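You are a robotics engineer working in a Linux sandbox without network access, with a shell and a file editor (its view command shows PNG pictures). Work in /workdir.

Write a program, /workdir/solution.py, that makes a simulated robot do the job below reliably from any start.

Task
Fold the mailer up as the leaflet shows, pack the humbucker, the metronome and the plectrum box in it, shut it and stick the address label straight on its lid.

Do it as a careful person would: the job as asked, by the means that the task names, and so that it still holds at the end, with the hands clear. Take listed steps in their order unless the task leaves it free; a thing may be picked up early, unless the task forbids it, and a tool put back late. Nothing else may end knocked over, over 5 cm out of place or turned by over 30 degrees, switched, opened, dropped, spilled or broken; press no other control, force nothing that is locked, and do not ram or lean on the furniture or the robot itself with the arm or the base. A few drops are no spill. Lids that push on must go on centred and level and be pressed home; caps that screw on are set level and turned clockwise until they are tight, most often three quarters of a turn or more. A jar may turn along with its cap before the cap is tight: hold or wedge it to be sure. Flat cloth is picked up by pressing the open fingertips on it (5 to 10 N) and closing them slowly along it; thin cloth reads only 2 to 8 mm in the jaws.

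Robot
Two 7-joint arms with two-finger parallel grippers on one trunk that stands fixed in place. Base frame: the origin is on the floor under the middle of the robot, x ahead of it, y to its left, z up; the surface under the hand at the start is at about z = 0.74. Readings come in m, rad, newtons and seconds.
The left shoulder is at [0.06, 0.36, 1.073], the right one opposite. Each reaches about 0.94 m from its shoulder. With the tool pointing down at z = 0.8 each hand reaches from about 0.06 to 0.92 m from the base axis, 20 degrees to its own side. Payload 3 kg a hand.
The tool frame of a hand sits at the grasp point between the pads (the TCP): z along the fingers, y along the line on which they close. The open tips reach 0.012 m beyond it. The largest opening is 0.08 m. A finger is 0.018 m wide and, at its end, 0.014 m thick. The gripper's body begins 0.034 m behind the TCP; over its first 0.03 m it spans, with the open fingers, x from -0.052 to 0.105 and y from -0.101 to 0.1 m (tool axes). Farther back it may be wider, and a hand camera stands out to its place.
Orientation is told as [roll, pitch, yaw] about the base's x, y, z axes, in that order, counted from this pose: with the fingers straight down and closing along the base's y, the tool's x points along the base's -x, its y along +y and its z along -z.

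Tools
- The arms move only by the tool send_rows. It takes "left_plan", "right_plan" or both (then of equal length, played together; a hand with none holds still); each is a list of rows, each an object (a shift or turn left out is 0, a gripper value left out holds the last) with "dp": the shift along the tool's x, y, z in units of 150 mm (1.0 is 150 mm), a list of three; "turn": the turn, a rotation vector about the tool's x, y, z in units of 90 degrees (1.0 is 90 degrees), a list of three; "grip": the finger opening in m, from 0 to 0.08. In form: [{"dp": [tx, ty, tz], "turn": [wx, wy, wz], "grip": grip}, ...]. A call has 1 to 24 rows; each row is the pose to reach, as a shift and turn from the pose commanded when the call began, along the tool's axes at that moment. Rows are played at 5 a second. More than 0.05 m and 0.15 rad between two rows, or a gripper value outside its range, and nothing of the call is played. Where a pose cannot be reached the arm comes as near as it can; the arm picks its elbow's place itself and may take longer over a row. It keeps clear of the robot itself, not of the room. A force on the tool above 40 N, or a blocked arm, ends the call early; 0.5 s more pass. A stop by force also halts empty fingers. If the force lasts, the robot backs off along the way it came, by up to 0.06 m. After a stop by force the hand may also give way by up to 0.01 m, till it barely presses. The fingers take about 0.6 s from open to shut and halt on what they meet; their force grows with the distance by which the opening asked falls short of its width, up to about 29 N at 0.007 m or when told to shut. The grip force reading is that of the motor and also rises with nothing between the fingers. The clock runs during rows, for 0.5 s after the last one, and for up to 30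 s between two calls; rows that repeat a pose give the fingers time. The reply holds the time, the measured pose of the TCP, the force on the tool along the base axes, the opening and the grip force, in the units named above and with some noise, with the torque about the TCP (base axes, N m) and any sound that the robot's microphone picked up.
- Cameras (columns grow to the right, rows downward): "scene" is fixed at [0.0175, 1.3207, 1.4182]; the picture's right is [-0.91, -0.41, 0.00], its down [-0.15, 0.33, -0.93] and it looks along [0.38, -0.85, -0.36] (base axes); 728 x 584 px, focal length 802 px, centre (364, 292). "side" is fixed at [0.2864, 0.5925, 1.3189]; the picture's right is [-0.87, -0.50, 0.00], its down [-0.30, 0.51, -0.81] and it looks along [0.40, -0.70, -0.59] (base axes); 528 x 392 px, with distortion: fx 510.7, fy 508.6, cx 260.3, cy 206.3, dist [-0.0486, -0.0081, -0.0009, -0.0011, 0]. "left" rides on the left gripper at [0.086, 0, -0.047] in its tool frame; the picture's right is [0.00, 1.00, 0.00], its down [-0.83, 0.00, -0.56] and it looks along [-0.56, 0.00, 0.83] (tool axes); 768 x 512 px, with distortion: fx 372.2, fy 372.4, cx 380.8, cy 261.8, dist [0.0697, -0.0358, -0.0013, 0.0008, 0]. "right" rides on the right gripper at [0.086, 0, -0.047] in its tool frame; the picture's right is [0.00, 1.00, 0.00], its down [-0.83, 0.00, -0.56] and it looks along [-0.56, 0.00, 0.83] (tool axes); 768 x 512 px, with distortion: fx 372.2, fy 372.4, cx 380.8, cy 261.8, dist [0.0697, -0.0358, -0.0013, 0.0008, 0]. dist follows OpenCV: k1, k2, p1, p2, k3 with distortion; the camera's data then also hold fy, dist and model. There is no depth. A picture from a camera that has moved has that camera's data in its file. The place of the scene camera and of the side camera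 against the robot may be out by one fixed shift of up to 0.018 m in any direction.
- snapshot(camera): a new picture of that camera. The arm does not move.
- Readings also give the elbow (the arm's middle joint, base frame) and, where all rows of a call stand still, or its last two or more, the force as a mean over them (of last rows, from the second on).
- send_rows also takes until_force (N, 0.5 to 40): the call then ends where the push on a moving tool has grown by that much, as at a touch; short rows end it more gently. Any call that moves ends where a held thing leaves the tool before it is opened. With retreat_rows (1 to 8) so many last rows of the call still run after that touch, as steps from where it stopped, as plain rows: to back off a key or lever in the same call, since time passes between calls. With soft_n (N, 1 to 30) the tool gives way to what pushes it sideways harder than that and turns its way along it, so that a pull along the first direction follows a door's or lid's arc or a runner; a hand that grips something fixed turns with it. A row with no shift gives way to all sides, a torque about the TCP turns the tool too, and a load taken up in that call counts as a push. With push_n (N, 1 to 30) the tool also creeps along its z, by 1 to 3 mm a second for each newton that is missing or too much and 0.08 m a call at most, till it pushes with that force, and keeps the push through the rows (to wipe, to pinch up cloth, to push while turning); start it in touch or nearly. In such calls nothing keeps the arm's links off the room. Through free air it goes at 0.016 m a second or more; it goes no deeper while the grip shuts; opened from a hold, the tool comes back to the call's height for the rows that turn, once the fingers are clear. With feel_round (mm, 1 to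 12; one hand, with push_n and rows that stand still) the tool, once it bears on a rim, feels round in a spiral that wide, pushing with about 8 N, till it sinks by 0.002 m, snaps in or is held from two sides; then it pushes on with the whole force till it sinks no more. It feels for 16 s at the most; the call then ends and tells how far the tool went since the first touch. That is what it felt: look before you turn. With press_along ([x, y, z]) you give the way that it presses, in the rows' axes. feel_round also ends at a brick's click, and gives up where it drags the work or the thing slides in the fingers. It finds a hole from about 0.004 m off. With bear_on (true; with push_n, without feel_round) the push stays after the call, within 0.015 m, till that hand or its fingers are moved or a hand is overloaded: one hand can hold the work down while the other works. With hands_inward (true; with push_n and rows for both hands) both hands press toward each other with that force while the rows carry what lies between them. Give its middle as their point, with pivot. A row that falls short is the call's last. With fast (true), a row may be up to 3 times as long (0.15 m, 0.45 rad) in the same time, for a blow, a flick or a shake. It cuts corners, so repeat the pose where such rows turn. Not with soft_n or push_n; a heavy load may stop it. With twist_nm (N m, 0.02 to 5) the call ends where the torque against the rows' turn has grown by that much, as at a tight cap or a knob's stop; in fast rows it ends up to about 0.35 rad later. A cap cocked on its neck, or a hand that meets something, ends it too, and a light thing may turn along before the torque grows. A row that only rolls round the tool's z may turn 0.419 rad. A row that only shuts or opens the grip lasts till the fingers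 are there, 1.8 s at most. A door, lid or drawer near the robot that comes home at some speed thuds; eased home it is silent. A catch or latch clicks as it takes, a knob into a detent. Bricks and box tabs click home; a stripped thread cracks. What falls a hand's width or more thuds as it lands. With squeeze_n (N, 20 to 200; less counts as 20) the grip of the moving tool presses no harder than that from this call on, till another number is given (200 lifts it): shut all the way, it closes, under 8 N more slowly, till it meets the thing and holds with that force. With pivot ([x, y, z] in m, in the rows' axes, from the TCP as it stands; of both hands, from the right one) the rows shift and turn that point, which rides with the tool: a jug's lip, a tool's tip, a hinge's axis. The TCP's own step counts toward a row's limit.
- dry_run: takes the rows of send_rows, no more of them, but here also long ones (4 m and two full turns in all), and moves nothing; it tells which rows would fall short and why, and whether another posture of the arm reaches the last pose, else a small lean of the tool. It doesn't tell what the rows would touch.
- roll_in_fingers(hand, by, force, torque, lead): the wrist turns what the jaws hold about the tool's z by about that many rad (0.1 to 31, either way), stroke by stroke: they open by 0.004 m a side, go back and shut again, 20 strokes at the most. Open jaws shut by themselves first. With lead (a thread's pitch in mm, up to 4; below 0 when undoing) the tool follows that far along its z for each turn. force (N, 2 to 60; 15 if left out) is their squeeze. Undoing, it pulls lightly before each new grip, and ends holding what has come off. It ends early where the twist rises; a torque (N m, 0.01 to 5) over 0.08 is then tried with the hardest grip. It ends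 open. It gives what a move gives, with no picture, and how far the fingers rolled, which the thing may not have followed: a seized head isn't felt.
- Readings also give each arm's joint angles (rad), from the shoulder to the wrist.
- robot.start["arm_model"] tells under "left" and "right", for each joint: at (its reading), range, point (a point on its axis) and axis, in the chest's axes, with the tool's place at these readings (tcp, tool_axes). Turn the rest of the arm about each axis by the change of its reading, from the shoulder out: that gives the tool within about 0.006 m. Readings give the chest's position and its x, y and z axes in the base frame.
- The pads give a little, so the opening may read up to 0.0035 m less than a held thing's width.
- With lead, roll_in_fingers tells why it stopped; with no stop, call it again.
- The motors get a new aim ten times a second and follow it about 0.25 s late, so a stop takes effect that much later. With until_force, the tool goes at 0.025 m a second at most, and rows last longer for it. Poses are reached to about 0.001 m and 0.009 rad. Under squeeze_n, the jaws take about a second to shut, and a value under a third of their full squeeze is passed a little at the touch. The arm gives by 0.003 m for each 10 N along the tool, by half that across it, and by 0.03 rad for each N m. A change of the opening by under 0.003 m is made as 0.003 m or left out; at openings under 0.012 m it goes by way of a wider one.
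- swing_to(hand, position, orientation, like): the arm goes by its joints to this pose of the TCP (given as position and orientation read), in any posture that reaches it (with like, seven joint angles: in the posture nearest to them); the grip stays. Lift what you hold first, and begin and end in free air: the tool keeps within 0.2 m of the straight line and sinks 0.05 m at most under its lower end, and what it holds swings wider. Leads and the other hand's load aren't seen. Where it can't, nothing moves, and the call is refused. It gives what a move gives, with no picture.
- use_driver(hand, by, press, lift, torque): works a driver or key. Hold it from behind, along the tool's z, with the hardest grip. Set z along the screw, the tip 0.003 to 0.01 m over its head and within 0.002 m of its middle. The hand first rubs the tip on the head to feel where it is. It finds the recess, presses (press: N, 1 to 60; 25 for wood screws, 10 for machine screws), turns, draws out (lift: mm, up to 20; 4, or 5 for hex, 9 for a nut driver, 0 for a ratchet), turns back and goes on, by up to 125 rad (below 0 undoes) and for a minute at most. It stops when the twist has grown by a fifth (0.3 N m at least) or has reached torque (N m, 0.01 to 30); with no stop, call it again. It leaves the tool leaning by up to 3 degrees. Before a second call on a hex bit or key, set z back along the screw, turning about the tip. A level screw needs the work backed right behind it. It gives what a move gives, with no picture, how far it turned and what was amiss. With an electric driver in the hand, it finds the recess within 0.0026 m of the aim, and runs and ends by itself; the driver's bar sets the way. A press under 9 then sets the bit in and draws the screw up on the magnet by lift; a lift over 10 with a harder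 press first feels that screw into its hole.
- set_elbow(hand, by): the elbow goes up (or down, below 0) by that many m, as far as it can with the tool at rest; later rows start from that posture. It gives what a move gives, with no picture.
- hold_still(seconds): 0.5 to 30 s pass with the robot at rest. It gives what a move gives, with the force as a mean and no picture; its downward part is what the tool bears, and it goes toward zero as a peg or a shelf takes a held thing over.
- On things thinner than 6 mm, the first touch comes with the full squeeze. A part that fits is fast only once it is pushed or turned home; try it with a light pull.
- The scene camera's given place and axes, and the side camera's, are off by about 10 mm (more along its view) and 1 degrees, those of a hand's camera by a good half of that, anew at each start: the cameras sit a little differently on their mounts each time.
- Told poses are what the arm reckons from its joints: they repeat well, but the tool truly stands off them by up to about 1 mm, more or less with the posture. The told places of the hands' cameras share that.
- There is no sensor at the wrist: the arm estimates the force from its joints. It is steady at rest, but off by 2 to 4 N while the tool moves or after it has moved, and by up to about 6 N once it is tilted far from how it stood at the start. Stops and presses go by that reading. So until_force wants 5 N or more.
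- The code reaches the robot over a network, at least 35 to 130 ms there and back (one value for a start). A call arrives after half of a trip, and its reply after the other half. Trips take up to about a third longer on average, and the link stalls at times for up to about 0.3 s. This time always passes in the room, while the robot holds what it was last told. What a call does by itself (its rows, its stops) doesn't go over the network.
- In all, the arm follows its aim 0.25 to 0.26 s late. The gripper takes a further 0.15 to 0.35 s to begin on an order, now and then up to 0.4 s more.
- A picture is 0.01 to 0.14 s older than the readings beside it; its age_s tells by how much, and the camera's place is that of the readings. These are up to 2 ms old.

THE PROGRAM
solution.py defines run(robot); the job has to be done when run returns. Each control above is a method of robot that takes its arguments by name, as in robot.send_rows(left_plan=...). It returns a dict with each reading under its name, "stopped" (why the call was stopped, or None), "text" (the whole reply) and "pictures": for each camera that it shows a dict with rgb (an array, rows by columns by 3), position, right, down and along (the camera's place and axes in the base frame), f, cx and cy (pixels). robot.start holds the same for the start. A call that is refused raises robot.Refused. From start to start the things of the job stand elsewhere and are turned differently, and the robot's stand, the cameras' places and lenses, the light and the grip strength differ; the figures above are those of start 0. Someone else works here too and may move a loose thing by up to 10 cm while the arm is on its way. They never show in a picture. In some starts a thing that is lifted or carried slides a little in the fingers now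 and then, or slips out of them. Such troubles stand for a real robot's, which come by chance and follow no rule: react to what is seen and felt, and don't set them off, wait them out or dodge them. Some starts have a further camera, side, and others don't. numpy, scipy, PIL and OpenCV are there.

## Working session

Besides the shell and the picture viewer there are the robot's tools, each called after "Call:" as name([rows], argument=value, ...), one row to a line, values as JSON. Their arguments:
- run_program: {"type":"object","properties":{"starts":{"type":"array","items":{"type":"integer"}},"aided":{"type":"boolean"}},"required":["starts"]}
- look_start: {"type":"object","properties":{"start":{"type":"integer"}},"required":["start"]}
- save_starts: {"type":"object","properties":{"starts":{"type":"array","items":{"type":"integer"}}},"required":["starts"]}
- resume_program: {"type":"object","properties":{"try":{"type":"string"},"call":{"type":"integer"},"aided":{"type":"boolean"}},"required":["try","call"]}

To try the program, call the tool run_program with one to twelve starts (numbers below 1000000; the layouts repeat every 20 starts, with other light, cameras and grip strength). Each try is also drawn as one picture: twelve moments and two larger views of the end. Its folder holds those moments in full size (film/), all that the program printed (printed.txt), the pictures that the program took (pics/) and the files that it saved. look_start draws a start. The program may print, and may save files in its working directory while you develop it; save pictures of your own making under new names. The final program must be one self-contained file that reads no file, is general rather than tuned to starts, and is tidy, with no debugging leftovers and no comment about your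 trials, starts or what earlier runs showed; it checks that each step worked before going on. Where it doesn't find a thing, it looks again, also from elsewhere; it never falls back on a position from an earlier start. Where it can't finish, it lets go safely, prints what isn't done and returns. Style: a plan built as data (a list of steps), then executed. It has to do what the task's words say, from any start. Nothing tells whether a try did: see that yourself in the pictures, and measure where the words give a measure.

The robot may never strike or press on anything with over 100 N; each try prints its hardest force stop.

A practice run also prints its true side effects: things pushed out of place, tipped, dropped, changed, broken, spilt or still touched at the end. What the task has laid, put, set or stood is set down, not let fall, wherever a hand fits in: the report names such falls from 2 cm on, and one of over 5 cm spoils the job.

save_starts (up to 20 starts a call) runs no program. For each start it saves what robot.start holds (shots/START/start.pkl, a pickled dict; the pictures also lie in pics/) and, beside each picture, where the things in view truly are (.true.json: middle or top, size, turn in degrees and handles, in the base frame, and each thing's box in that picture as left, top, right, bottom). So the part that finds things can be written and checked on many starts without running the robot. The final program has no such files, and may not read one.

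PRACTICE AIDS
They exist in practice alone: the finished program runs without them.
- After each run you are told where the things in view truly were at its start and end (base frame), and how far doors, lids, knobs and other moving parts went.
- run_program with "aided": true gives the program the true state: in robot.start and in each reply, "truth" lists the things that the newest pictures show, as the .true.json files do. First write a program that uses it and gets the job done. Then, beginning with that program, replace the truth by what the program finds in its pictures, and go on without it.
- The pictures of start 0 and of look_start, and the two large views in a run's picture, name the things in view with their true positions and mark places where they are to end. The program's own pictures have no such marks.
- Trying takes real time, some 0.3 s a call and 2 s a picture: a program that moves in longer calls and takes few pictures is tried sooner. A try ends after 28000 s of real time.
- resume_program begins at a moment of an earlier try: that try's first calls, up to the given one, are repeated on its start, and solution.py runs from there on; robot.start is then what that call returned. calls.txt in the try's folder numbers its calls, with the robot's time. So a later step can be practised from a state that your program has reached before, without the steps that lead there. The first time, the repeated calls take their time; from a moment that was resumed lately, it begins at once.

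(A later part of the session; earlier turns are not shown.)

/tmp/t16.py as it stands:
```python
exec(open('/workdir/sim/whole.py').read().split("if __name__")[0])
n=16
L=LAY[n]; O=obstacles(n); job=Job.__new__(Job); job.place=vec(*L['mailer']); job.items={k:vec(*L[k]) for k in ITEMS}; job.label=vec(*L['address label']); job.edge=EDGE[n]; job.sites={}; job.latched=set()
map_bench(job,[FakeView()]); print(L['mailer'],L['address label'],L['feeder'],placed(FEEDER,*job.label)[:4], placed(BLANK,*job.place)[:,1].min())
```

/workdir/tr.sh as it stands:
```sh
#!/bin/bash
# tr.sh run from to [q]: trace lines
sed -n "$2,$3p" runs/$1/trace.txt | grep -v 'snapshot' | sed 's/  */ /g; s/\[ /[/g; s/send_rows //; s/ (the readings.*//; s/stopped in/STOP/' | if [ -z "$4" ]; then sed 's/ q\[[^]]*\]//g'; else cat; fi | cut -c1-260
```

```bash
cd /workdir; for s in 5 7 9 16; do echo "--- $s"; cut -c1-260 runs/066_start$s/printed.txt | grep -v '^ *$' | head -90; done; ls sim dev
```

```text
--- 5
== 0 find the things (call 0, t 0)
   mailer [ 435.4 -168.9  -80. ] err [ 0.4 -0.9  0. ]  | 
   humb [404.9 268.6  83.3] true [404. 271.  83.] metr [589.9 139.7 -60.8] true [590. 141. 119.] plec [438.9 180.  -26. ] true [439. 181. -26.] addr [ 362.1 -434.8 -105.3] true [ 362. -435. -105.]
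   edge 251.0 {'front': array([326.,  40., -90.]), 'left': array([510.,   5., -90.]), 'right': array([470., 120., -90.]), 'packing': array([510.,  60., -90.])} [array([ 2.7, -9.1,  0.2, -0.4,  0.2, -0.1]), array([ 1.9, -0.1,  7.3, -0.5,  0.2, -0.1])]
== 1 make room (call 41, t 46)
   mailer [ 435.4 -168.9  -80. ] err [ 0.4 -0.9  0. ]  | 
   humb [391.1 289.4  -7. ] true [392. 290. 173.] metr [710.2 218.5 -29.9] true [711. 220. 150.] plec [739.5 287.8  -7.4] true [741. 290.  -8.] addr [ 362.1 -434.8 -105.3] true [ 362. -435. -105.]
== 2 lay out the blank (call 96, t 122)
   mailer [328.2  40.2 -89.7] err [1.2 0.2 0.3]  | 
== 3 raise the back wall (call 131, t 187)
   share 0.83
   share 0.83
   share 0.82
   mailer [324.6  44.1 -86.6] err [0.6 0.1 0.4] bw25/24 | 
== 4 fold the front wall (call 151, t 221)
   share 0.82
   share 0.10
   mailer [326.6  43.8 -86.3] err [ 0.6 -0.2 -0.3] bw24/24 fw81/80 f-1/nan | 
== 5 fold the back wall (call 174, t 272)
   mailer [326.7  43.6 -86.5] err [ 0.7 -0.4 -0.5] bw82/82 fw82/80 l9/9 | 
== 6 fold and lock the left end (call 197, t 336)
   [243] fold_end/square_up: stopped in row 8 (left hand): the held thing left the tool; the commanded pose is now the measured one
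   [257] fold_end/press_home:  heard: click
   share 0.85
   share 0.84
   share 0.86
   mailer [510.7   6.4 -90.2] err [ 0.7  0.4 -0.2] bw88/88 fw94/90 l7/6 lfe90/89 lbe90/89 low98/90 lwt99/88 liw91/91 | 
== 7 fold and lock the right end (call 272, t 476)
   [314] fold_end/press_home:  heard: click
   share 0.85
   mailer [510.8  60.1 -89.8] err [0.8 1.1 0.2] bw89/89 fw94/90 l6/6 lfe90/89 lbe90/89 low98/90 lwt99/88 liw91/91 rfe90/89 rbe90/89 row89/90 rwt100/92 riw92/87 | 
== 8 pack the metronome (call 330, t 581)
   mailer [513.4  62.4 -90.5] err [0.4 0.4 0.5] bw89/89 fw94/90 l6/6 lfe90/89 lbe90/89 low98/90 lwt99/88 liw91/91 rfe90/89 rbe90/89 row89/90 rwt100/92 riw92/87 | 
   humb [391.1 289.4  -7. ] true [392. 290. 173.] metr [514.2 101.1   0.2] true [518. 104. 180.] plec [739.5 287.8  -7.4] true [741. 290.  -8.] addr [ 362.1 -434.8 -105.3] true [ 362. -435. -105.]
== 9 pack the plectrum box (call 364, t 628)
   mailer [515.8  61.1 -89. ] err [-0.2  0.1 -0. ] bw89/89 fw94/90 l6/6 lfe90/89 lbe90/89 low98/90 lwt99/88 liw91/91 rfe90/89 rbe90/89 row89/90 rwt100/92 riw92/87 | 
   humb [391.1 289.4  -7. ] true [392. 290. 173.] metr [514.2 101.1   0.2] true [ 520.  103. -179.] plec [516.6  21.3  -0.5] true [519.  22.   0.] addr [ 362.1 -434.8 -105.3] true [ 362. -435. -105.]
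== 10 pack the humbucker (call 396, t 674)
   mailer [521.   60.7 -88.8] err [0.  0.7 0.2] bw90/89 fw94/90 l5/6 lfe90/89 lbe90/89 low98/90 lwt99/88 liw91/91 rfe90/89 rbe90/89 row89/90 rwt100/92 riw92/87 | 
   humb [519.3  61.1   1. ] true [ 522.   62. -179.] metr [514.2 101.1   0.2] true [ 525.  120. -180.] plec [516.6  21.3  -0.5] true [526.   5.   3.] addr [ 362.1 -434.8 -105.3] true [ 362. -435. -105.]
== 11 fold the lid's left wing (call 435, t 728)
   mailer [531.   59.6 -88.6] err [0.  0.6 0.4] bw90/89 fw94/90 l4/6 lfe90/89 lbe90/89 low98/90 lwt99/88 liw91/91 rfe90/89 rbe90/89 row89/90 rwt100/92 riw92/87 llw94/88 | 
== 12 fold the lid's right wing (call 463, t 780)
   mailer [535.5  60.6 -88.2] err [ 0.5  0.6 -0.2] bw90/89 fw94/90 l3/4 lfe90/89 lbe90/89 low98/90 lwt99/88 liw91/91 rfe90/89 rbe90/89 row89/90 rwt100/92 riw92/87 llw94/88 rlw94/90 | 
== 13 crease the tuck flap (call 491, t 834)
   share 0.86
   mailer [536.3  60.3 -88.3] err [ 0.3  1.3 -0.3] bw89/89 fw94/90 l5/5 lfe90/89 lbe90/89 low98/90 lwt99/88 liw91/92 rfe90/89 rbe90/89 row89/90 rwt100/92 riw92/87 llw94/88 rlw95/90 tf24/25 | 
== 14 fold the tuck flap (call 517, t 879)
   mailer [536.7  60.2 -88. ] err [ 0.7  1.2 -0. ] bw89/89 fw93/90 l5/5 lfe90/89 lbe90/89 low98/90 lwt99/87 liw91/92 rfe90/89 rbe90/89 row89/90 rwt100/92 riw92/87 llw94/88 rlw95/90 tf50/48 | 
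== 15 shut the lid (call 542, t 921)
   [563] shut_lid: stopped in row 1 (right hand): the held thing left the tool; the commanded pose is now the measured one
   mailer [535.8  58.8 -88.4] err [-0.2  0.8 -0.4] bw92/91 fw93/89 l90/89 lfe90/89 lbe90/89 low98/90 lwt99/87 liw91/92 rfe90/89 rbe90/89 row89/90 rwt100/92 riw92/87 llw90/89 rlw90/90 tf90/90 | 
== 16 lay the label on the lid (call 581, t 986)
   label in hand [538.2  40.8 -88.4] meant [536.3  41.8 -88.4]
   true label {'centre': [0.537, 0.042, 0.806], 'yaw': -88.0, 'tilt': 0, 'foot_top_z': [0.795, 0.816]}
   label on lid [540.6  42.  -88.9] {'centre': [0.541, 0.043, 0.794], 'yaw': -89.0, 'tilt': 3, 'foot_top_z': [0.792, 0.796]}
   mailer [535.8  58.8 -88.4] err [-4.2 -2.2  0.6] bw92/91 fw93/89 l90/91 lfe90/89 lbe90/89 low98/90 lwt99/87 liw91/92 rfe90/89 rbe90/89 row89/90 rwt100/92 riw92/87 llw90/89 rlw90/90 tf90/88 | 
   humb [519.3  61.1   1. ] true [ 540.   62. -179.] metr [514.2 101.1   0.2] true [ 543.  120. -180.] plec [516.6  21.3  -0.5] true [544.   5.   3.] addr [ 362.4 -436.  -105.2] true [541.  43. -89.]
== 17 press the label on straight (call 609, t 1041)
   label on lid [540.6  42.  -88.9] {'centre': [0.541, 0.043, 0.794], 'yaw': -89.0, 'tilt': 3, 'foot_top_z': [0.792, 0.796]}
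   label on lid [541.   42.2 -88.8] {'centre': [0.542, 0.043, 0.794], 'yaw': -89.0, 'tilt': 3, 'foot_top_z': [0.792, 0.796]}
   mailer [535.8  58.8 -88.4] err [-4.2 -2.2  0.6] bw92/91 fw93/89 l90/92 lfe90/89 lbe90/89 low98/90 lwt99/87 liw91/92 rfe90/89 rbe90/89 row89/90 rwt100/92 riw92/87 llw90/89 rlw90/90 tf90/88 | 
   humb [519.3  61.1   1. ] true [ 540.   63. -179.] metr [514.2 101.1   0.2] true [ 543.  121. -180.] plec [516.6  21.3  -0.5] true [545.   5.   3.] addr [ 362.4 -436.  -105.2] true [542.  43. -89.]
The mailer is packed, shut and labelled.
--- 7
== 0 find the things (call 0, t 0)
   mailer [ 445.5 -117.2 -112.9] err [-0.5 -0.2  0.1]  | 
   humb [549.  196.1  86.7] true [549. 197.  87.] metr [436.5 353.9   4.7] true [435. 356.   5.] plec [610.  310.4 -24.9] true [611. 312. -25.] addr [ 580.7 -386.   -61.6] true [ 581. -386.  -61.]
   edge 300.0 {'front': array([375.,  40., -90.]), 'left': array([460.,  10., -90.]), 'right': array([480., 120., -90.]), 'packing': array([510.,  60., -90.])} [array([ 3.2, -4.7,  6.3, -0.6,  0.5,  0.5]), array([ 4.6,  1.6, -7.2, -0.7,  0.3,  0.6])]
== 1 make room (call 41, t 45)
   [56] make_room/pick: stopped in row 5 (left hand): the force on the tool passed its limit at 40 N (the readings are from after the stop); the commanded pose is now the measured one
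Trouble while trying to make room: stopped in row 5 (left hand): the force on the tool passed its limit at 40 N (the readings are from after the stop); the commanded pose is now the measured one
   [75] make_room/pick: stopped in row 5 (left hand): the force on the tool passed its limit at 40 N (the readings are from after the stop); the commanded pose is now the measured one
Trouble while trying to make room: stopped in row 5 (left hand): the force on the tool passed its limit at 40 N (the readings are from after the stop); the commanded pose is now the measured one
   [108] make_room/pick: stopped in row 5 (left hand): the force on the tool passed its limit at 40 N (the readings are from after the stop); the commanded pose is now the measured one
Trouble while trying to make room: stopped in row 5 (left hand): the force on the tool passed its limit at 40 N (the readings are from after the stop); the commanded pose is now the measured one
   mailer [ 445.5 -117.2 -112.9] err [-0.5 -0.2  0.1]  | 
   humb [549.  196.1  86.7] true [549. 197.  87.] metr [436.5 353.9   4.7] true [435. 356.   5.] plec [610.7 312.2 -25.2] true [611. 312. -25.] addr [ 580.7 -386.   -61.6] true [ 581. -386.  -61.]
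Not done: make room, lay out the blank, raise the back wall, fold the front wall, fold the back wall, fold and lock the left end, fold and lock the right end, pack the metronome, pack the plectrum box, pack the humbucker, fold the lid's left wing, fold the lid
--- 9
== 0 find the things (call 0, t 0)
   mailer [509.6 -59.9  40.4] err [0.6 1.1 0.4]  | 
   humb [525.7 280.1 -17.3] true [526. 279. -17.] metr [416.3 270.   29.2] true [ 417.  269. -151.] plec [742.9 318.3  19.7] true [ 742.  317. -160.] addr [ 630.  -320.8  -90.1] true [ 631. -321.  -90.]
   edge 350.5 {'front': array([425.5,  40. , -90. ]), 'left': array([510.,  10., -90.]), 'right': array([510., 120., -90.]), 'packing': array([510.,  60., -90.])} [array([-1.9,  3.6,  6.1, -0.3, -0.5, -0.1]), array([ 3.3, -0.3, -5. , -0.5, -0.7, -0.5])]
== 1 make room (call 41, t 48)
   mailer [509.6 -59.9  40.4] err [0.6 1.1 0.4]  | 
   humb [581.7 346.1  15.2] true [582. 346.  15.] metr [ 419.6  379.9 -119. ] true [419. 379.  60.] plec [742.9 318.3  19.7] true [ 742.  317. -160.] addr [ 630.  -320.8  -90.1] true [ 631. -321.  -90.]
== 2 lay out the blank (call 77, t 101)
   share 0.79
   share 0.79
   share 0.79
   share 0.75
   share 0.75
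   share 0.75
   share 0.81
   share 0.81
   share 0.81
   mailer [428.8  40.6 -89. ] err [0.8 0.6 0. ]  | 
== 3 raise the back wall (call 137, t 209)
   share 0.82
   share 0.81
   share 0.82
   mailer [426.3  41.3 -88.6] err [ 0.3  0.3 -0.6] bw25/24 | 
== 4 fold the front wall (call 157, t 244)
   mailer [431.3  41.2 -87.9] err [-3.7  0.2  0.1] bw25/23 fw78/79 f24/nan | 
== 5 fold the back wall (call 180, t 293)
   mailer [430.9  41.6 -88.4] err [-0.1  0.6 -0.4] bw81/82 fw80/79 l10/9 | 
== 6 fold and lock the left end (call 200, t 350)
   [242] fold_end/square_up/leave_front_wall/swing: stopped (left hand): the held thing left the tool; the commanded pose is now the measured one
   [244] fold_end/square_up/leave_front_wall/swing:  right hand out of reach, approached as far as the arm can: row 1 (row 1: joint 6, 7 at its end (1 is at the shoulder); short by 0.004 m and 0.017 rad)
Trouble while trying to fold and lock the left end: a pose is out of reach
   [248] back_off:  right hand out of reach, approached as far as the arm can: row 1 (row 1: joint 6, 7 at its end (1 is at the shoulder); short by 0.008 m and 0.017 rad)
   share 0.04
   share 0.10
   share 0.12
   share 0.04
   share 0.11
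   share 0.10
   share 0.03
   share 0.09
   share 0.11
   mailer [510.  10. -90.] err [117. -34.  28.] bw81/77 fw80/78 l10/6 lfe90/82 lbe90/82 | low/52 lwt/34 liw/70
Giving up: the mailer does not look as it should
Not done: fold and lock the left end, fold and lock the right end, pack the metronome, pack the plectrum box, pack the humbucker, fold the lid's left wing, fold the lid's right wing, crease the tuck flap, fold the tuck flap, shut the lid, lay the label on the 
--- 16
== 0 find the things (call 0, t 0)
   mailer [566.1 -14.2  95.5] err [-0.9 -0.2 -0.5]  | 
   humb [401.6 230.7  48.4] true [ 402.  231. -131.] metr [549.3 338.1  67.4] true [550. 338.  68.] plec [651.1 233.7 -85.6] true [652. 234. -86.] addr [ 422.5 -271.9  -90.7] true [ 423. -272.  -91.]
   edge 299.0 {'front': array([374.,  40., -90.]), 'left': array([510.,  15., -90.]), 'right': array([510., 170., -90.]), 'packing': array([510.,  60., -90.])} [array([ 3.6, -2.1, -3.4,  0. ,  0.6, -0. ]), array([ 1.9, -5.3,  3.9, -0.2, -0.4, -0. ])]
== 1 make room (call 41, t 47)
   mailer [566.1 -14.2  95.5] err [-0.9 -0.2 -0.5]  | 
   humb [759.4 301.  -29.6] true [760. 301. 150.] metr [ 398.8  350.  -119.5] true [ 399.  350. -120.] plec [700.  270.   59.3] true [ 700.  270. -120.] addr [ 422.5 -271.9  -90.7] true [ 423. -272.  -91.]
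== 2 lay out the blank (call 101, t 137)
   mailer [371.3  40.6 270.2] err [  0.3  -0.4 360.2]  | 
== 3 raise the back wall (call 203, t 335)
   mailer [367.   41.  270.2] err [  0.   -0.  360.2] bw24/24 | 
== 4 fold the front wall (call 223, t 369)
   mailer [370.5  40.2 270.8] err [ -4.5   0.2 359.8] bw24/23 fw80/80 f23/nan | 
== 5 fold the back wall (call 246, t 419)
   mailer [364.4  40.  268.7] err [ -0.6  -0.  359.7] bw82/82 fw81/80 l7/8 | 
== 6 fold and lock the left end (call 266, t 477)
   [302] fold_end/roll_side_wall: stopped in row 2 (left hand): the held thing left the tool; the commanded pose is now the measured one
   [330] fold_end/press_home:  heard: click
   share 0.84
   share 0.85
   mailer [511.1  15.4 -89.7] err [0.1 1.4 0.3] bw89/88 fw94/90 l7/8 lfe90/89 lbe90/90 low96/90 lwt99/79 liw91/100 | 
== 7 fold and lock the right end (call 345, t 622)
   [385] fold_end/press_home: stopped in row 4 (right hand): the force on the tool passed its limit at 40 N (the readings are from after the stop); the commanded pose is now the measured one
Trouble while trying to fold and lock the right end: stopped in row 4 (right hand): the force on the tool passed its limit at 40 N (the readings are from after the stop); the commanded pose is now the measured one
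   share 0.64
   share 0.79
   [424] fold_end/roll_side_wall:  heard: click
   share 0.85
   share 0.85
   share 0.79
   mailer [513.6 170.7 -90.1] err [ 0.6 -0.3 -0.1] bw91/89 fw93/90 l6/8 lfe90/89 lbe90/89 low96/90 lwt99/78 liw91/101 rfe90/89 rbe90/90 row98/90 rwt46/93 riw1/86 | 
Not done: fold and lock the right end, pack the metronome, pack the plectrum box, pack the humbucker, fold the lid's left wing, fold the lid's right wing, crease the tuck flap, fold the tuck flap, shut the lid, lay the label on the lid, press the label on stra
dev:
base.py
camutil.py
clr.py
col.py
e1.py
e10.py
e11.py
e12.py
e13.py
e14.py
e15.py
e16.py
e17.py
e18.py
e19.py
e2.py
e20.py
e21.py
e22.py
e23.py
e24.py
e25.py
e26.py
e27.py
e28.py
e29.py
e3.py
e30.py
e31.py
e32.py
e33.py
e34.py
e35.py
e36.py
e37.py
e4.py
e5.py
e6.py
e7.py
e8.py
e9.py
ed.py
elb.py
geomfit.py
lay.py
lay2.py
maps.py
mont.py
p1.py
p2.py
p3.py
p4.py
p5.py
p6.py
pv.py
r1.py
remap.py
roll_old.py
src_063
steps.py
sw.py

sim:
k1.py
k10.py
k2.py
k3.py
k4.py
k5.py
k6.py
k7.py
k8.py
k9.py
kin.py
kp.py
lab.py
layouts.pkl
lsim.py
plan20.py
t0.py
t1.py
t10.py
t11.py
t12.py
t13.py
t14.py
t15.py
t16.py
t17.py
t2.py
t3.py
t4.py
t5.py
t6.py
t7.py
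t8.py
t9.py
whole.py
```

```bash
cd /workdir; ./tr.sh 066_start5 420 492 | cut -c1-200
```

```text
420 pack t=709.6 L p[511.6 60.9 785.3] F[-0.2 -0.1 -0.2] w43.8 R p[514.1 -137.3 981.8] F[0.5 -0.3 0. ] w80.0 
421 pack/gather t=711.2 L p[512.1 60.7 777.9] F[-0.8 0.6 0.4] w79.8 R p[514. -137.2 981.8] F[0.3 -0.3 0.1] w80.0 
422 pack/gather t=713.0 L p[512.1 60.6 773.3] F[-0.9 0. 0.8] w79.8 R p[514. -137.2 981.8] F[-0.4 0.2 0.1] w80.0 STOP row 6 (left hand): the force on the tool changed by as much as was asked; the comma
423 pack/gather t=715.8 L p[512.1 60.7 773.4] F[-0.4 -0.2 0.4] w47.8 R p[514. -137.2 981.8] F[-0.4 0.2 0.1] w80.0 
424 pack/gather t=716.6 L p[510.7 61. 784. ] F[0.4 0.5 0.4] w47.8 R p[514.1 -137.3 981.8] F[0. 0.1 -0.3] w80.0 
425 pack t=717.6 L p[485.7 61.4 830.7] F[0.1 0.3 1.3] w47.8 R p[514.3 -137.3 981.7] F[1. 1. 1.2] w80.0 
426 pack/views_from/travel t=718.9 L p[465.2 60.7 921.5] F[0.7 0.8 -0.2] w79.8 R p[514.2 -137.3 981.7] F[-0.1 0.7 1.1] w80.0 
427 hold_still pack/views_from/wait t=720.0 L p[465.1 60.6 921.8] F[0.6 1.1 0.1] w79.8 R p[514. -137.3 981.8] F[0.3 1.6 1.6] w80.0 
429 swing_to look/views_from/travel/swing t=723.6 L p[515.5 261.6 982.4] F[0. 1.2 1.6] w79.8 R p[513.9 -137.1 981.8] F[-1.3 2.1 1.1] w80.0 
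430 hold_still look/views_from/travel/swing/wait t=724.8 L p[515.4 261.4 982.3] F[-0.2 1.1 1.8] w79.8 R p[514. -137.1 981.8] F[-1.5 1.9 1. ] w80.0 
431 look/views_from/travel/swing t=725.6 L p[516.6 260.5 982.1] F[0. 0.6 2. ] w79.8 R p[514. -137.1 981.9] F[-1. 2.1 -0.1] w80.0 
432 look/views_from/travel t=726.4 L p[516.5 260.5 982.2] F[-0.1 0.7 2.1] w79.8 R p[516.3 -138.8 981.5] F[-0.4 0.5 2.1] w80.0 
433 hold_still look/views_from/wait t=727.6 L p[516.6 260.5 982.2] F[0. 0.6 2. ] w79.8 R p[516.4 -138.6 981.7] F[-0.3 0.4 2.1] w80.0 
436 fold_wing t=729.0 L p[516.6 260.5 982.2] F[-0.2 0.3 1.8] w79.8 R p[516.4 -138.6 981.7] F[-0.2 0.4 2. ] w80.0 
437 swing_to fold_wing/swing t=731.4 L p[517.6 260.6 982.3] F[-0.3 -0.2 1. ] w79.8 R p[555.3 22.2 992.3] F[0.8 -0.4 2. ] w80.0 
438 hold_still fold_wing/swing/wait t=732.5 L p[517.6 260.5 982.3] F[-0.3 -0.2 1.1] w79.8 R p[555.4 22.1 992.3] F[0.7 -0.5 1.9] w80.0 
439 fold_wing/swing t=733.9 L p[517.6 260.5 982.4] F[-0.4 -0.2 1.1] w79.8 R p[555.4 22.1 992.3] F[0.7 -0.5 1.9] w49.9 
440 fold_wing t=735.1 L p[517.4 260.5 982.4] F[-0.1 -0.3 0.9] w79.8 R p[560.3 60.4 921.9] F[0.7 2.3 2. ] w49.9 
441 fold_wing/pinch/grip t=736.7 L p[517.6 260.5 982.3] F[-0.1 -0.3 0.7] w79.8 R p[560.1 60.7 921.4] F[0.7 2.7 3. ] w2.6 
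442 fold_wing t=738.7 L p[517.6 260.6 982.3] F[-0.1 -0.4 0.7] w79.8 R p[566.7 60. 922.2] F[0.8 0.9 1.5] w2.6 
443 fold_wing t=741.1 L p[517.4 260.5 982.4] F[-0.1 -0.5 0.6] w79.8 R p[581. 60.5 921.6] F[-0.1 0.7 6.9] w2.6 
444 fold_wing t=743.3 L p[517.3 260.6 982.5] F[-0.1 -0.4 0.6] w79.8 R p[582.3 60.4 921.6] F[1.8 0.8 19. ] w2.6 
445 swing_to fold_wing/swing t=746.5 L p[582.4 261.9 916.3] F[0.6 0.9 -1.2] w79.8 R p[582.3 60.3 921.6] F[1.4 1.2 18.6] w2.6 
446 hold_still fold_wing/swing/wait t=747.7 L p[582.3 261.8 916.4] F[0.5 0.8 -1.1] w79.8 R p[582.3 60.3 921.6] F[1.4 0.7 19.1] w2.6 
447 fold_wing/swing t=749.0 L p[582.3 261.9 915.8] F[1.2 0.9 -1.1] w0.0 R p[582.3 60.3 921.6] F[1.4 0.7 18.7] w2.6 
448 fold_wing t=754.1 L p[549.3 130.7 858.4] F[-1.5 4.2 0.1] w0.0 R p[582.4 60.3 921.5] F[4. 0.4 20.8] w2.6 
449 hold_still fold_wing/wait t=760.7 L p[549.2 130.2 858.5] F[-1. 3.1 -0.3] w0.0 R p[583. 60.2 921.3] F[3.2 0.1 20. ] w2.6 
450 fold_wing t=763.9 L p[552.2 223.8 920.4] F[1.3 1.1 -0.5] w0.0 R p[582.8 60.3 921.3] F[2.7 0.3 20.5] w2.6 
451 swing_to fold_wing/swing t=767.1 L p[517.6 260.7 982. ] F[0.6 0.1 0.5] w0.0 R p[581.7 60.2 921.3] F[1.1 1.1 18.5] w2.6 
452 hold_still fold_wing/swing/wait t=768.2 L p[517.6 260.6 981.9] F[0.6 0. 0.6] w0.0 R p[581.7 60.2 921.3] F[1. 1.6 18.9] w2.6 
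453 fold_wing/swing t=769.5 L p[516.3 260.2 982.1] F[0. 0. 0.6] w79.8 R p[581.7 60.2 921.3] F[1.1 1.5 18.7] w2.6 
454 fold_wing t=770.8 L p[516.5 260.2 982. ] F[-0.1 -0.1 0.4] w79.8 R p[581.2 60.1 928.2] F[1.4 0.5 0.8] w29.6 
455 fold_wing t=772.1 L p[516.5 260. 982. ] F[-0.8 0.4 0.9] w79.8 R p[566.4 22.5 992.9] F[1.3 -0.4 1.5] w39.7 
456 swing_to fold_wing/swing t=774.4 L p[516.5 260.2 981.9] F[-1. 0.7 1.1] w79.8 R p[524.9 -138.8 981.8] F[0.4 1.8 1.9] w39.7 
457 hold_still fold_wing/swing/wait t=775.5 L p[516.5 260.3 982. ] F[-1.1 0.6 1.1] w79.8 R p[525. -138.8 981.9] F[0.5 1.7 1.8] w39.7 
458 fold_wing/swing t=776.8 L p[516.5 260.3 981.9] F[-1. 0.7 1.1] w79.8 R p[525.2 -139.8 982. ] F[0.3 1.7 1. ] w79.8 
459 look/views_from/travel t=777.6 L p[520.5 260.2 982.4] F[-1.5 0.9 1.3] w79.8 R p[525.2 -139.8 982. ] F[0.8 1.6 1.6] w79.8 
460 look/views_from/travel t=778.5 L p[520.5 260.2 982.3] F[-1.5 1. 1.4] w79.8 R p[520.9 -139.8 981.8] F[0.6 1.8 1.2] w79.8 
461 hold_still look/views_from/wait t=779.6 L p[520.5 260.2 982.4] F[-1.6 0.9 1.4] w79.8 R p[521. -139.9 981.9] F[0.6 1.7 1.4] w79.8 
464 fold_wing t=781.0 L p[520.6 260.1 982.5] F[-2. 0.9 1.8] w79.8 R p[535.9 -140.7 982.5] F[-0.2 -0.6 0.5] w79.8 
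465 swing_to fold_wing/swing t=784.3 L p[568.6 100.3 993.4] F[-1.3 0.5 0.8] w79.8 R p[535.8 -140.7 982.2] F[0.7 -0.4 1. ] w79.8 
466 hold_still fold_wing/swing/wait t=785.6 L p[568.5 100.3 993.2] F[-1.3 0.6 0.7] w79.8 R p[535.7 -140.7 982.2] F[0.7 -0.4 0.9] w79.8 
467 fold_wing/swing t=786.9 L p[568.8 99.4 992.1] F[-0.6 0.7 0.8] w49.9 R p[535.7 -140.7 982.2] F[0.4 0.5 1.9] w79.8 
468 fold_wing t=788.1 L p[574. 61.5 922. ] F[0.1 0.8 -0.3] w49.9 R p[535.7 -140.7 982.3] F[0. 0.6 1.5] w79.8 
469 fold_wing/pinch/grip t=789.6 L p[573.7 61.5 922.1] F[-0.1 0.8 -0.3] w2.6 R p[535.7 -140.7 982.2] F[0.1 0.5 1.5] w79.8 
470 fold_wing t=790.6 L p[577.9 62.2 922.1] F[-1.1 1.1 1.4] w2.6 R p[535.6 -140.6 982.3] F[0.2 0.7 2. ] w79.8 
471 fold_wing t=793.0 L p[591.9 62.3 921.8] F[-1.1 1.8 8.8] w2.6 R p[535.6 -140.7 982.3] F[0.2 0.7 2. ] w79.8 
472 fold_wing t=795.2 L p[592.8 62.4 921.7] F[-0.1 0.8 19.9] w2.6 R p[535.4 -140.8 982.4] F[0.3 0.7 1.9] w79.8 
473 swing_to fold_wing/swing t=798.6 L p[593.2 62.4 921.7] F[-0.1 2.1 19.5] w2.6 R p[601.3 -138.6 915.8] F[2.1 0.5 2.6] w79.8 
474 hold_still fold_wing/swing/wait t=799.8 L p[593.2 62.4 921.7] F[-0.1 2.1 19.3] w2.6 R p[601.1 -138.5 915.7] F[2.2 0.6 2.7] w79.8 
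475 fold_wing/swing t=801.1 L p[593.2 62.4 921.7] F[-0.1 2.2 19.3] w2.6 R p[601.6 -138.2 915.9] F[2.4 1. 2. ] w0.0 
476 fold_wing t=806.2 L p[593.3 62.5 921.7] F[0.7 2.1 18.8] w2.6 R p[562.9 -8.4 858.9] F[0. 1.1 5.4] w0.0 
477 hold_still fold_wing/wait t=812.8 L p[593.4 62.9 921.6] F[0.4 2.7 18.9] w2.6 R p[562.7 -8.1 858.7] F[0.2 1.9 4.8] w0.0 
478 fold_wing t=816.0 L p[593.2 62.8 921.6] F[-0.2 2.4 19.3] w2.6 R p[570.3 -102.2 921.6] F[3.2 1.7 1.2] w0.0 
479 swing_to fold_wing/swing t=819.4 L p[593.7 62.7 921.5] F[0. 2.2 20.6] w2.6 R p[536.4 -139.7 982.3] F[1.8 1. 0.5] w0.0 
480 hold_still fold_wing/swing/wait t=820.5 L p[593.7 62.7 921.5] F[0. 2.1 20.7] w2.6 R p[536.4 -139.7 982.1] F[1.8 1.1 0.5] w0.0 
481 fold_wing/swing t=822.0 L p[593.7 62.7 921.5] F[0. 2.1 20.4] w2.6 R p[535.6 -140.6 982.3] F[0. 0.9 1.7] w80.0 
482 fold_wing t=823.2 L p[591.9 62.3 928. ] F[-0.4 0.5 -0.9] w29.6 R p[535.8 -140.5 982.2] F[-0.2 0.7 1.8] w80.0 
483 fold_wing t=825.2 L p[574.8 99.6 994. ] F[0.9 0.7 0. ] w39.7 R p[536.1 -140.5 982. ] F[0.7 0.9 1.7] w80.0 
484 swing_to fold_wing/swing t=827.6 L p[526.1 259.1 982.4] F[0.5 0.2 -0.6] w39.7 R p[536.1 -140.4 982. ] F[-0.1 0.6 1.8] w80.0 
485 hold_still fold_wing/swing/wait t=828.8 L p[526.2 259.1 982.4] F[0.4 0.2 -0.5] w39.7 R p[536.1 -140.5 981.9] F[0. 0.5 1.9] w80.0 
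486 fold_wing/swing t=830.8 L p[525.7 260.2 981.4] F[0.7 0.1 -0.2] w79.8 R p[536. -140.5 981.9] F[-0.1 0.4 1.9] w80.0 
487 look/views_from/travel t=831.6 L p[530.8 259.9 981.7] F[-0.3 0.7 0.5] w79.8 R p[536.1 -140.4 981.9] F[0.7 0. 1.1] w80.0 
488 look/views_from/travel t=832.5 L p[530.8 259.8 981.5] F[-0.7 0.7 0.2] w79.8 R p[531.6 -140.8 981.7] F[-0.3 0.5 0.6] w80.0 
489 hold_still look/views_from/wait t=833.6 L p[530.7 259.8 981.6] F[-0.8 0.7 0.2] w79.8 R p[531.7 -140.8 981.9] F[-0.2 0.3 0.8] w80.0 
492 crease_tuck_flap/__enter__/held_down t=839.7 L p[527.6 313.7 981.3] F[-0.7 0. 0.7] w79.8 R p[531.7 -140.9 981.9] F[-0.6 0.2 0.7] w80.0 
```

```bash
cd /workdir; ./tr.sh 066_start16 372 388 | cut -c1-220; echo; ./tr.sh 066_start9 228 246 q | cut -c1-330; cat sim/plan20.py; cat sim/t16.py
```

```text
372 fold_end/roll_side_wall t=684.9 L p[459.1 238.5 784.4] F[-4.3 1.7 18.4] w2.6 R p[481.6 -3.9 804.7] F[-0.7 -4. -0.7] w0.0 
373 fold_end/roll_side_wall t=686.4 L p[459.2 238.5 784.4] F[-2.7 2.3 18.1] w2.6 R p[481.7 10.1 813.9] F[-0.2 -1.8 -0.1] w10.0 
374 fold_end/roll_side_wall t=687.8 L p[459.3 238.4 784.4] F[-2.5 2.1 18.2] w2.6 R p[482.3 16.3 807.9] F[1. -2.4 0.4] w44.8 
375 fold_end/roll_side_wall t=689.1 L p[459.3 238.4 784.4] F[-2. 1.8 17.7] w2.6 R p[481.9 25.1 800.9] F[-0.2 -1.9 0.9] w59.9 
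376 fold_end/roll_side_wall t=690.2 L p[459.3 238.4 784.4] F[-1.8 1.5 17.4] w2.6 R p[482.2 42.4 800.9] F[-0.2 -3.3 -0.7] w54.8 
377 fold_end/roll_side_wall t=691.3 L p[459.4 238.4 784.4] F[-1.6 1.3 17. ] w3.0 R p[482.4 60. 804.9] F[0.1 -6. -0.6] w47.4 
378 fold_end/roll_side_wall t=692.9 L p[459.4 238.4 784.4] F[-2.4 2.2 18.5] w3.0 R p[482.3 74.9 808.3] F[0.8 -4.7 0.8] w42.5 
379 fold_end/roll_side_wall t=694.1 L p[459.4 238.6 784.5] F[-1.8 1.3 17.4] w2.6 R p[481.6 83.4 802.2] F[-0.4 -4.5 1. ] w42.5 
380 fold_end/roll_side_wall t=695.3 L p[459.5 238.7 784.5] F[-2.8 2. 18. ] w2.6 R p[487.7 85.7 793.5] F[-1.2 -2.5 1.4] w38.5 
381 fold_end/roll_side_wall t=696.4 L p[459.6 238.9 784.5] F[-1.6 1.9 17.9] w3.0 R p[490.8 85. 784.2] F[-0.5 -2.2 5.3] w30.0 
382 fold_end/roll_side_wall t=697.7 L p[459.6 238.9 784.4] F[-1.3 2.4 18. ] w3.0 R p[490.8 80.3 777.2] F[-1.2 -1.7 8.5] w20.7 
383 fold_end t=700.3 L p[459.8 236.5 784.3] F[-0.8 -2.8 16.9] w2.6 R p[489. 73.7 773.8] F[-0.2 6.2 -3.7] w14.4 
384 fold_end t=702.4 L p[459.9 236.4 784.2] F[-0.2 -3.1 16.3] w2.6 R p[491.8 73.6 764.5] F[0. -6.1 8.7] w12.2 
385 fold_end/press_home t=703.7 L p[459.9 237.1 784.4] F[0.3 -0.5 -0.6] w3.0 R p[492.3 71.9 763.3] F[-0.9 -1.3 -0.5] w21.8 STOP row 4 (right hand): the force on the tool passed its limit at 40 N
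386 back_off t=705.1 L p[460.1 236.8 786.9] F[-0.9 -0.6 -0.6] w22.6 R p[492.5 73.4 763.3] F[-1. -1.2 -1.2] w11.8 
387 back_off t=709.0 L p[459.2 259. 999.7] F[-0.5 -1.1 -0.9] w22.6 R p[492.5 73.3 763.3] F[-0.3 -2.2 -0.5] w11.8 
388 back_off t=710.3 L p[459.2 258.9 999.6] F[-0.5 -1.1 -0.7] w22.6 R p[492.8 73.3 766.5] F[0.6 -0.3 -1. ] w31.8 

228 fold_end/roll_side_wall t=412.4 L p[481.7 169.6 814.5] F[1.3 3.1 -0.9] w9.9 q[0.28, 0.34, -0.05, 2.45, 1.48, 0.83, -1.1] R p[458.7 -58. 783.9] F[-2.9 -4.1 16.7] w2.7 q[0.35, 0.46, 0.34, 2.38, 1.09, 0.18, -2.0] 
229 fold_end/roll_side_wall t=413.8 L p[482. 164.3 808.2] F[1. 1.9 1.1] w44.9 q[0.27, 0.37, -0.05, 2.44, 1.52, 0.86, -1.14] R p[458.8 -57.9 783.9] F[-2.8 -4.3 16.4] w2.7 q[0.34, 0.46, 0.34, 2.38, 1.09, 0.18, -2.0] 
230 fold_end/roll_side_wall t=415.1 L p[481.2 155. 801.2] F[1.2 2.5 1.5] w59.8 q[0.28, 0.39, -0.03, 2.43, 1.54, 0.85, -1.14] R p[458.9 -57.9 783.9] F[-1. -2. 13.] w2.7 q[0.34, 0.46, 0.34, 2.38, 1.09, 0.18, -2.0] 
231 fold_end/roll_side_wall t=416.6 L p[481.6 137.4 801.3] F[0.8 2.6 1.7] w54.7 q[0.3, 0.4, -0.01, 2.41, 1.57, 0.83, -1.13] R p[458.9 -57.9 783.8] F[-1.9 -3.2 14.8] w2.7 q[0.34, 0.46, 0.34, 2.38, 1.09, 0.18, -2.0] 
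232 fold_end/roll_side_wall t=417.7 L p[482.1 121.2 805.6] F[2.1 3.5 1.1] w47.6 q[0.34, 0.39, 0.01, 2.4, 1.57, 0.76, -1.08] R p[459. -57.9 783.8] F[-2.4 -3.4 14.5] w2.7 q[0.34, 0.46, 0.34, 2.38, 1.09, 0.18, -2.0] 
233 fold_end/roll_side_wall t=419.2 L p[481.8 105.1 808.8] F[1.7 4.3 2.3] w41.5 q[0.38, 0.38, 0.03, 2.39, 1.57, 0.7, -1.03] R p[459. -57.9 783.8] F[-0.9 -3.3 13.5] w2.7 q[0.34, 0.46, 0.34, 2.38, 1.09, 0.18, -2.0] 
234 fold_end/roll_side_wall t=420.5 L p[481.4 96.2 804. ] F[-0.2 1.5 2.7] w41.7 q[0.56, 0.37, -0.0, 2.38, 1.22, 0.4, -0.58] R p[459. -57.8 783.8] F[-1.6 -3.5 14.5] w2.7 q[0.34, 0.46, 0.34, 2.38, 1.09, 0.18, -2.0] 
235 fold_end/roll_side_wall t=422.6 L p[487.2 93.1 795.6] F[-1.8 2.1 4.1] w37.7 q[0.39, 0.4, 0.17, 2.41, 0.34, 0.25, 0.21] R p[459.1 -57.8 783.8] F[-1.9 -2.7 14.6] w2.7 q[0.34, 0.46, 0.34, 2.38, 1.09, 0.18, -2.0] 
236 fold_end/roll_side_wall t=424.1 L p[490.4 94.5 784.7] F[1.1 1.4 5.2] w29.9 q[0.59, 0.44, -0.03, 2.36, 0.05, 0.34, 0.52] R p[459.2 -57.8 784.1] F[-2. -4.3 15. ] w2.7 q[0.34, 0.46, 0.34, 2.38, 1.1, 0.18, -2.0] 
237 fold_end/roll_side_wall t=425.5 L p[490.5 99.1 780.4] F[-2.7 2.7 14.4] w21.4 q[0.58, 0.45, -0.03, 2.36, 0.05, 0.32, 0.5] R p[459.2 -57.7 784.1] F[-2. -4. 15.5] w2.7 q[0.34, 0.46, 0.34, 2.38, 1.1, 0.18, -2.0] 
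238 fold_end/square_up t=427.2 L p[492. 101.1 773.4] F[-3.2 4.5 24. ] w17.9 q[0.57, 0.47, -0.03, 2.36, 0.05, 0.31, 0.5] R p[459.2 -57.7 784.1] F[0. -2.6 12.1] w2.7 q[0.34, 0.46, 0.34, 2.38, 1.1, 0.18, -2.01] 
239 fold_end/square_up/leave_front_wall t=428.0 L p[492. 101.2 772.2] F[-2.4 3.6 21.9] w17.7 q[0.57, 0.47, -0.03, 2.36, 0.05, 0.31, 0.5] R p[459. -57.7 784.1] F[2. -2.8 1.7] w2.7 q[0.34, 0.46, 0.35, 2.38, 1.1, 0.18, -2.01] 
240 fold_end/square_up/leave_front_wall/grip t=429.6 L p[492.2 101.3 771. ] F[-0.9 3. 19. ] w17.2 q[0.57, 0.47, -0.03, 2.36, 0.05, 0.3, 0.5] R p[457.8 -57. 783.8] F[0. -1.4 1.2] w29.8 q[0.35, 0.45, 0.33, 2.38, 1.07, 0.19, -1.99] 
241 fold_end/square_up/leave_front_wall t=432.9 L p[492. 101.3 768.3] F[2.8 1. 11.3] w16.8 q[0.57, 0.48, -0.03, 2.36, 0.05, 0.3, 0.5] R p[436. -91.3 914.6] F[-0.9 0.7 2.2] w29.8 q[-0.63, 0.7, 1.45, 2.29, 2.09, -0.57, -3.24] 
242 swing_to fold_end/square_up/leave_front_wall/swing t=433.8 L p[491.3 101.5 766.6] F[0.6 0.2 -0.8] w16.8 q[0.57, 0.48, -0.03, 2.35, 0.05, 0.3, 0.5] R p[436.2 -90.8 914.4] F[1.3 0.9 2.5] w29.8 q[-0.62, 0.71, 1.45, 2.28, 2.09, -0.58, -3.23] stopped (left hand
243 hold_still fold_end/square_up/leave_front_wall/swing/wait t=435.0 L p[491.4 101.6 766.9] F[0.4 0.2 -0.7] w16.7 q[0.57, 0.48, -0.03, 2.35, 0.05, 0.3, 0.5] R p[436.2 -90.8 914.3] F[1.1 0.8 2.5] w29.8 q[-0.62, 0.71, 1.45, 2.28, 2.09, -0.58, -3.23] 
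244 fold_end/square_up/leave_front_wall/swing t=436.4 L p[491.6 101.2 766.8] F[0.2 0.5 -0.7] w16.3 q[0.57, 0.48, -0.03, 2.35, 0.05, 0.3, 0.5] R p[448.7 -108.3 925.6] F[-1.2 0.8 2.2] w80.1 q[-0.54, 0.54, 1.26, 2.15, 2.5, -0.57, -3.64] right hand out of reach, a
245 back_off t=437.7 L p[491.6 101.1 770.3] F[1.4 -0.6 0.6] w36.4 q[0.57, 0.47, -0.03, 2.35, 0.05, 0.31, 0.5] R p[448.6 -108.2 925.5] F[-1. 0.7 2.4] w80.1 q[-0.54, 0.54, 1.26, 2.15, 2.5, -0.57, -3.64] 
246 back_off t=441.6 L p[491.8 102.1 1000.1] F[0.1 -0.4 0.6] w36.4 q[0.57, -0.04, -0.04, 2.32, 0.0, 0.86, 0.54] R p[448.7 -108.2 925.5] F[-0.3 1.3 1.3] w80.1 q[-0.54, 0.54, 1.26, 2.15, 2.5, -0.57, -3.64] 
"""planning only, for all layouts"""
exec(open('/workdir/sim/whole.py').read().split("if __name__")[0])
ims=[]
for n in (map(int,sys.argv[1:]) if sys.argv[1:] else range(20)):
    t0=time.time(); L=LAY[n]; O=obstacles(n); job=Job.__new__(Job); job.place=vec(*L['mailer']); job.items={k:vec(*L[k]) for k in ITEMS}; job.label=vec(*L['address label']); job.edge=EDGE[n]; job.sites={}; job.latched=set()
    map_bench(job,[FakeView()]); im=np.full(job.room.blocked.shape+(3,),255,np.uint8); im[job.room.blocked]=(160,160,160); im[job.bulky.blocked]=(90,90,90); im[Room.SPOTS[...,0]<job.edge]=(235,215,215)
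    im=cv2.resize(im,None,fx=2,fy=2,interpolation=0)
    def draw(s,c): cv2.polylines(im,[cv2.convexHull(np.int32(Room.cells(s)*2+1))],True,c,1)
    for s in SITES:
        for p in patches(SITES[s].low): draw(placed(p,*job.sites[s]),(200,230,200))
    way=routes(job,job.sites['front'])[0]
    for p in way[::6]: cv2.polylines(im,[np.int32(Room.cells(placed(BLANK,*p))*2+1)],True,(170,220,255),1)
    cv2.polylines(im,[np.int32(Room.cells(placed(BLANK,*job.place))*2+1)],True,(0,110,200),1)
    msg=''; moved=[]
    for name in sorted(ITEMS,key=lambda k:-job.items[k][0]):
        draw(item_at(name,job.items[name]),(200,0,200)); g=grasp(job.bulky,job.items[name]); c=job.bulky.crowding(HAND,[g+(0,0,180)],0)[0]
        if c>0: msg+=f' pick {name[:3]} {c:.0f}'
        if in_the_way(job,name)>6:
            moved.append(name); job.items[name]=parking(job,name); cv2.fillConvexPoly(im,cv2.convexHull(np.int32(Room.cells(item_at(name,job.items[name]))*2+1)),(0,0,220)); msg+=f' {name[:3]}>{in_the_way(job,name):.0f}'
    job.latched={1}; keep=job.place; job.place=job.sites['packing']; job.angles={**{k:90 for k in PANELS},'floor':0,'lid':7,'tuck flap':0,'left lid wing':0,'right lid wing':0}
    for name in ITEMS:
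        g=grasp(hand_room(job),job.items[name]); W=low_way(job,g,vec(*Frame(*job.sites['packing']).point(-240,-21.5,0)[:2],0),8.5)
        P=np.vstack([np.linspace(a,b,10) for a,b in zip(*(lambda q:(q,q[1:]))([vec(*w.p[:2],math.degrees(split(w.R,'left')[3])) for w in W]))])
        c=job.bulky.crowding(carpet(30,100),P,0).max(); c2=Room(Room.under([placed(patches([(-135,135,40,60)])[0],*job.sites['packing'])])).crowding(HAND,P+(0,0,180),0).max()
        if c>0 or c2>0: msg+=f' CARRY {name[:3]} {c:.0f} {c2:.0f} {g} {P[[0,10,19]].round().tolist()}'
        if name in moved:
            c=job.room.crowding(carpet(20,ITEMS[name].width+44),[g],0)[0]
            if c>0: msg+=f' FINGERS {name[:3]} {c:.0f}'
    job.place=keep
    c0=job.room.crowding(BLANK,[job.place],0)[0]; c1=job.room.crowding(BLANK,way,0).max(); legs=0
    for legs in range(1,8):
        corner,headings,way=next_leg(job,job.sites['front'])
        if len(way)<2: legs=-legs; break
        job.place=way[-1]; pass
        if blank_is_laid_out(job): break
    print(n,' '.join(f'{k[0]}{v[0]:.0f},{v[1]:.0f}({job.bulky.crowding(fringe(patches(SITES[k].high),1,count=140),[v],0)[0]:.0f})' for k,v in job.sites.items()),f'| route {c0:.0f} {c1:.0f} legs {legs} |',msg,f'{time.time()-t0:.0f}s')
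    im=im[40:410,60:640][::-1,::-1].copy(); cv2.putText(im,str(n),(5,25),0,.9,(0,0,255),2); ims.append(cv2.resize(im,None,fx=.66,fy=.66,interpolation=cv2.INTER_AREA))
ims+=[ims[0]*0]*(-len(ims)%4); cv2.imwrite('/workdir/v/a.png',np.vstack([np.hstack(ims[i:i+4]) for i in range(0,len(ims),4)]))
"""wings, lid in the replica from a packed box"""
import sys; exec(open('/workdir/sim/whole.py').read().split("if __name__")[0])
n=int(sys.argv[1]); LAY[n]=dict(LAY[n],mailer=(max(510,EDGE[n]+70),60,-90),**{k:(max(510,EDGE[n]+70)+3,60+dy,0) for k,dy in zip(ITEMS,(0,58,-57))}); lsim.LIFT=.003
if len(sys.argv)>2: LID_BACK=float(sys.argv[2])
R=lsim.Robot; rest={k:90 for k in PANELS}; rest.update({'lid':7,'tuck flap':0,'left lid wing':0,'right lid wing':0,'floor':0})
class Closed(R):
    def __init__(s,*a,**k): R.__init__(s,*a,rest=rest,**k)
lsim.Robot=Closed; world(n); lsim.Robot=R
job=Job(r); job.place=vec(*LAY[n]['mailer']); job.label=vec(*LAY[n]['address label']); job.angles={k:v for k,v in rest.items() if v}; job.edge=EDGE[n]
for side in(-1,1): job.arms.swing(job.box(side).hand,station(job.box(side)))
play(job,11,15)
```

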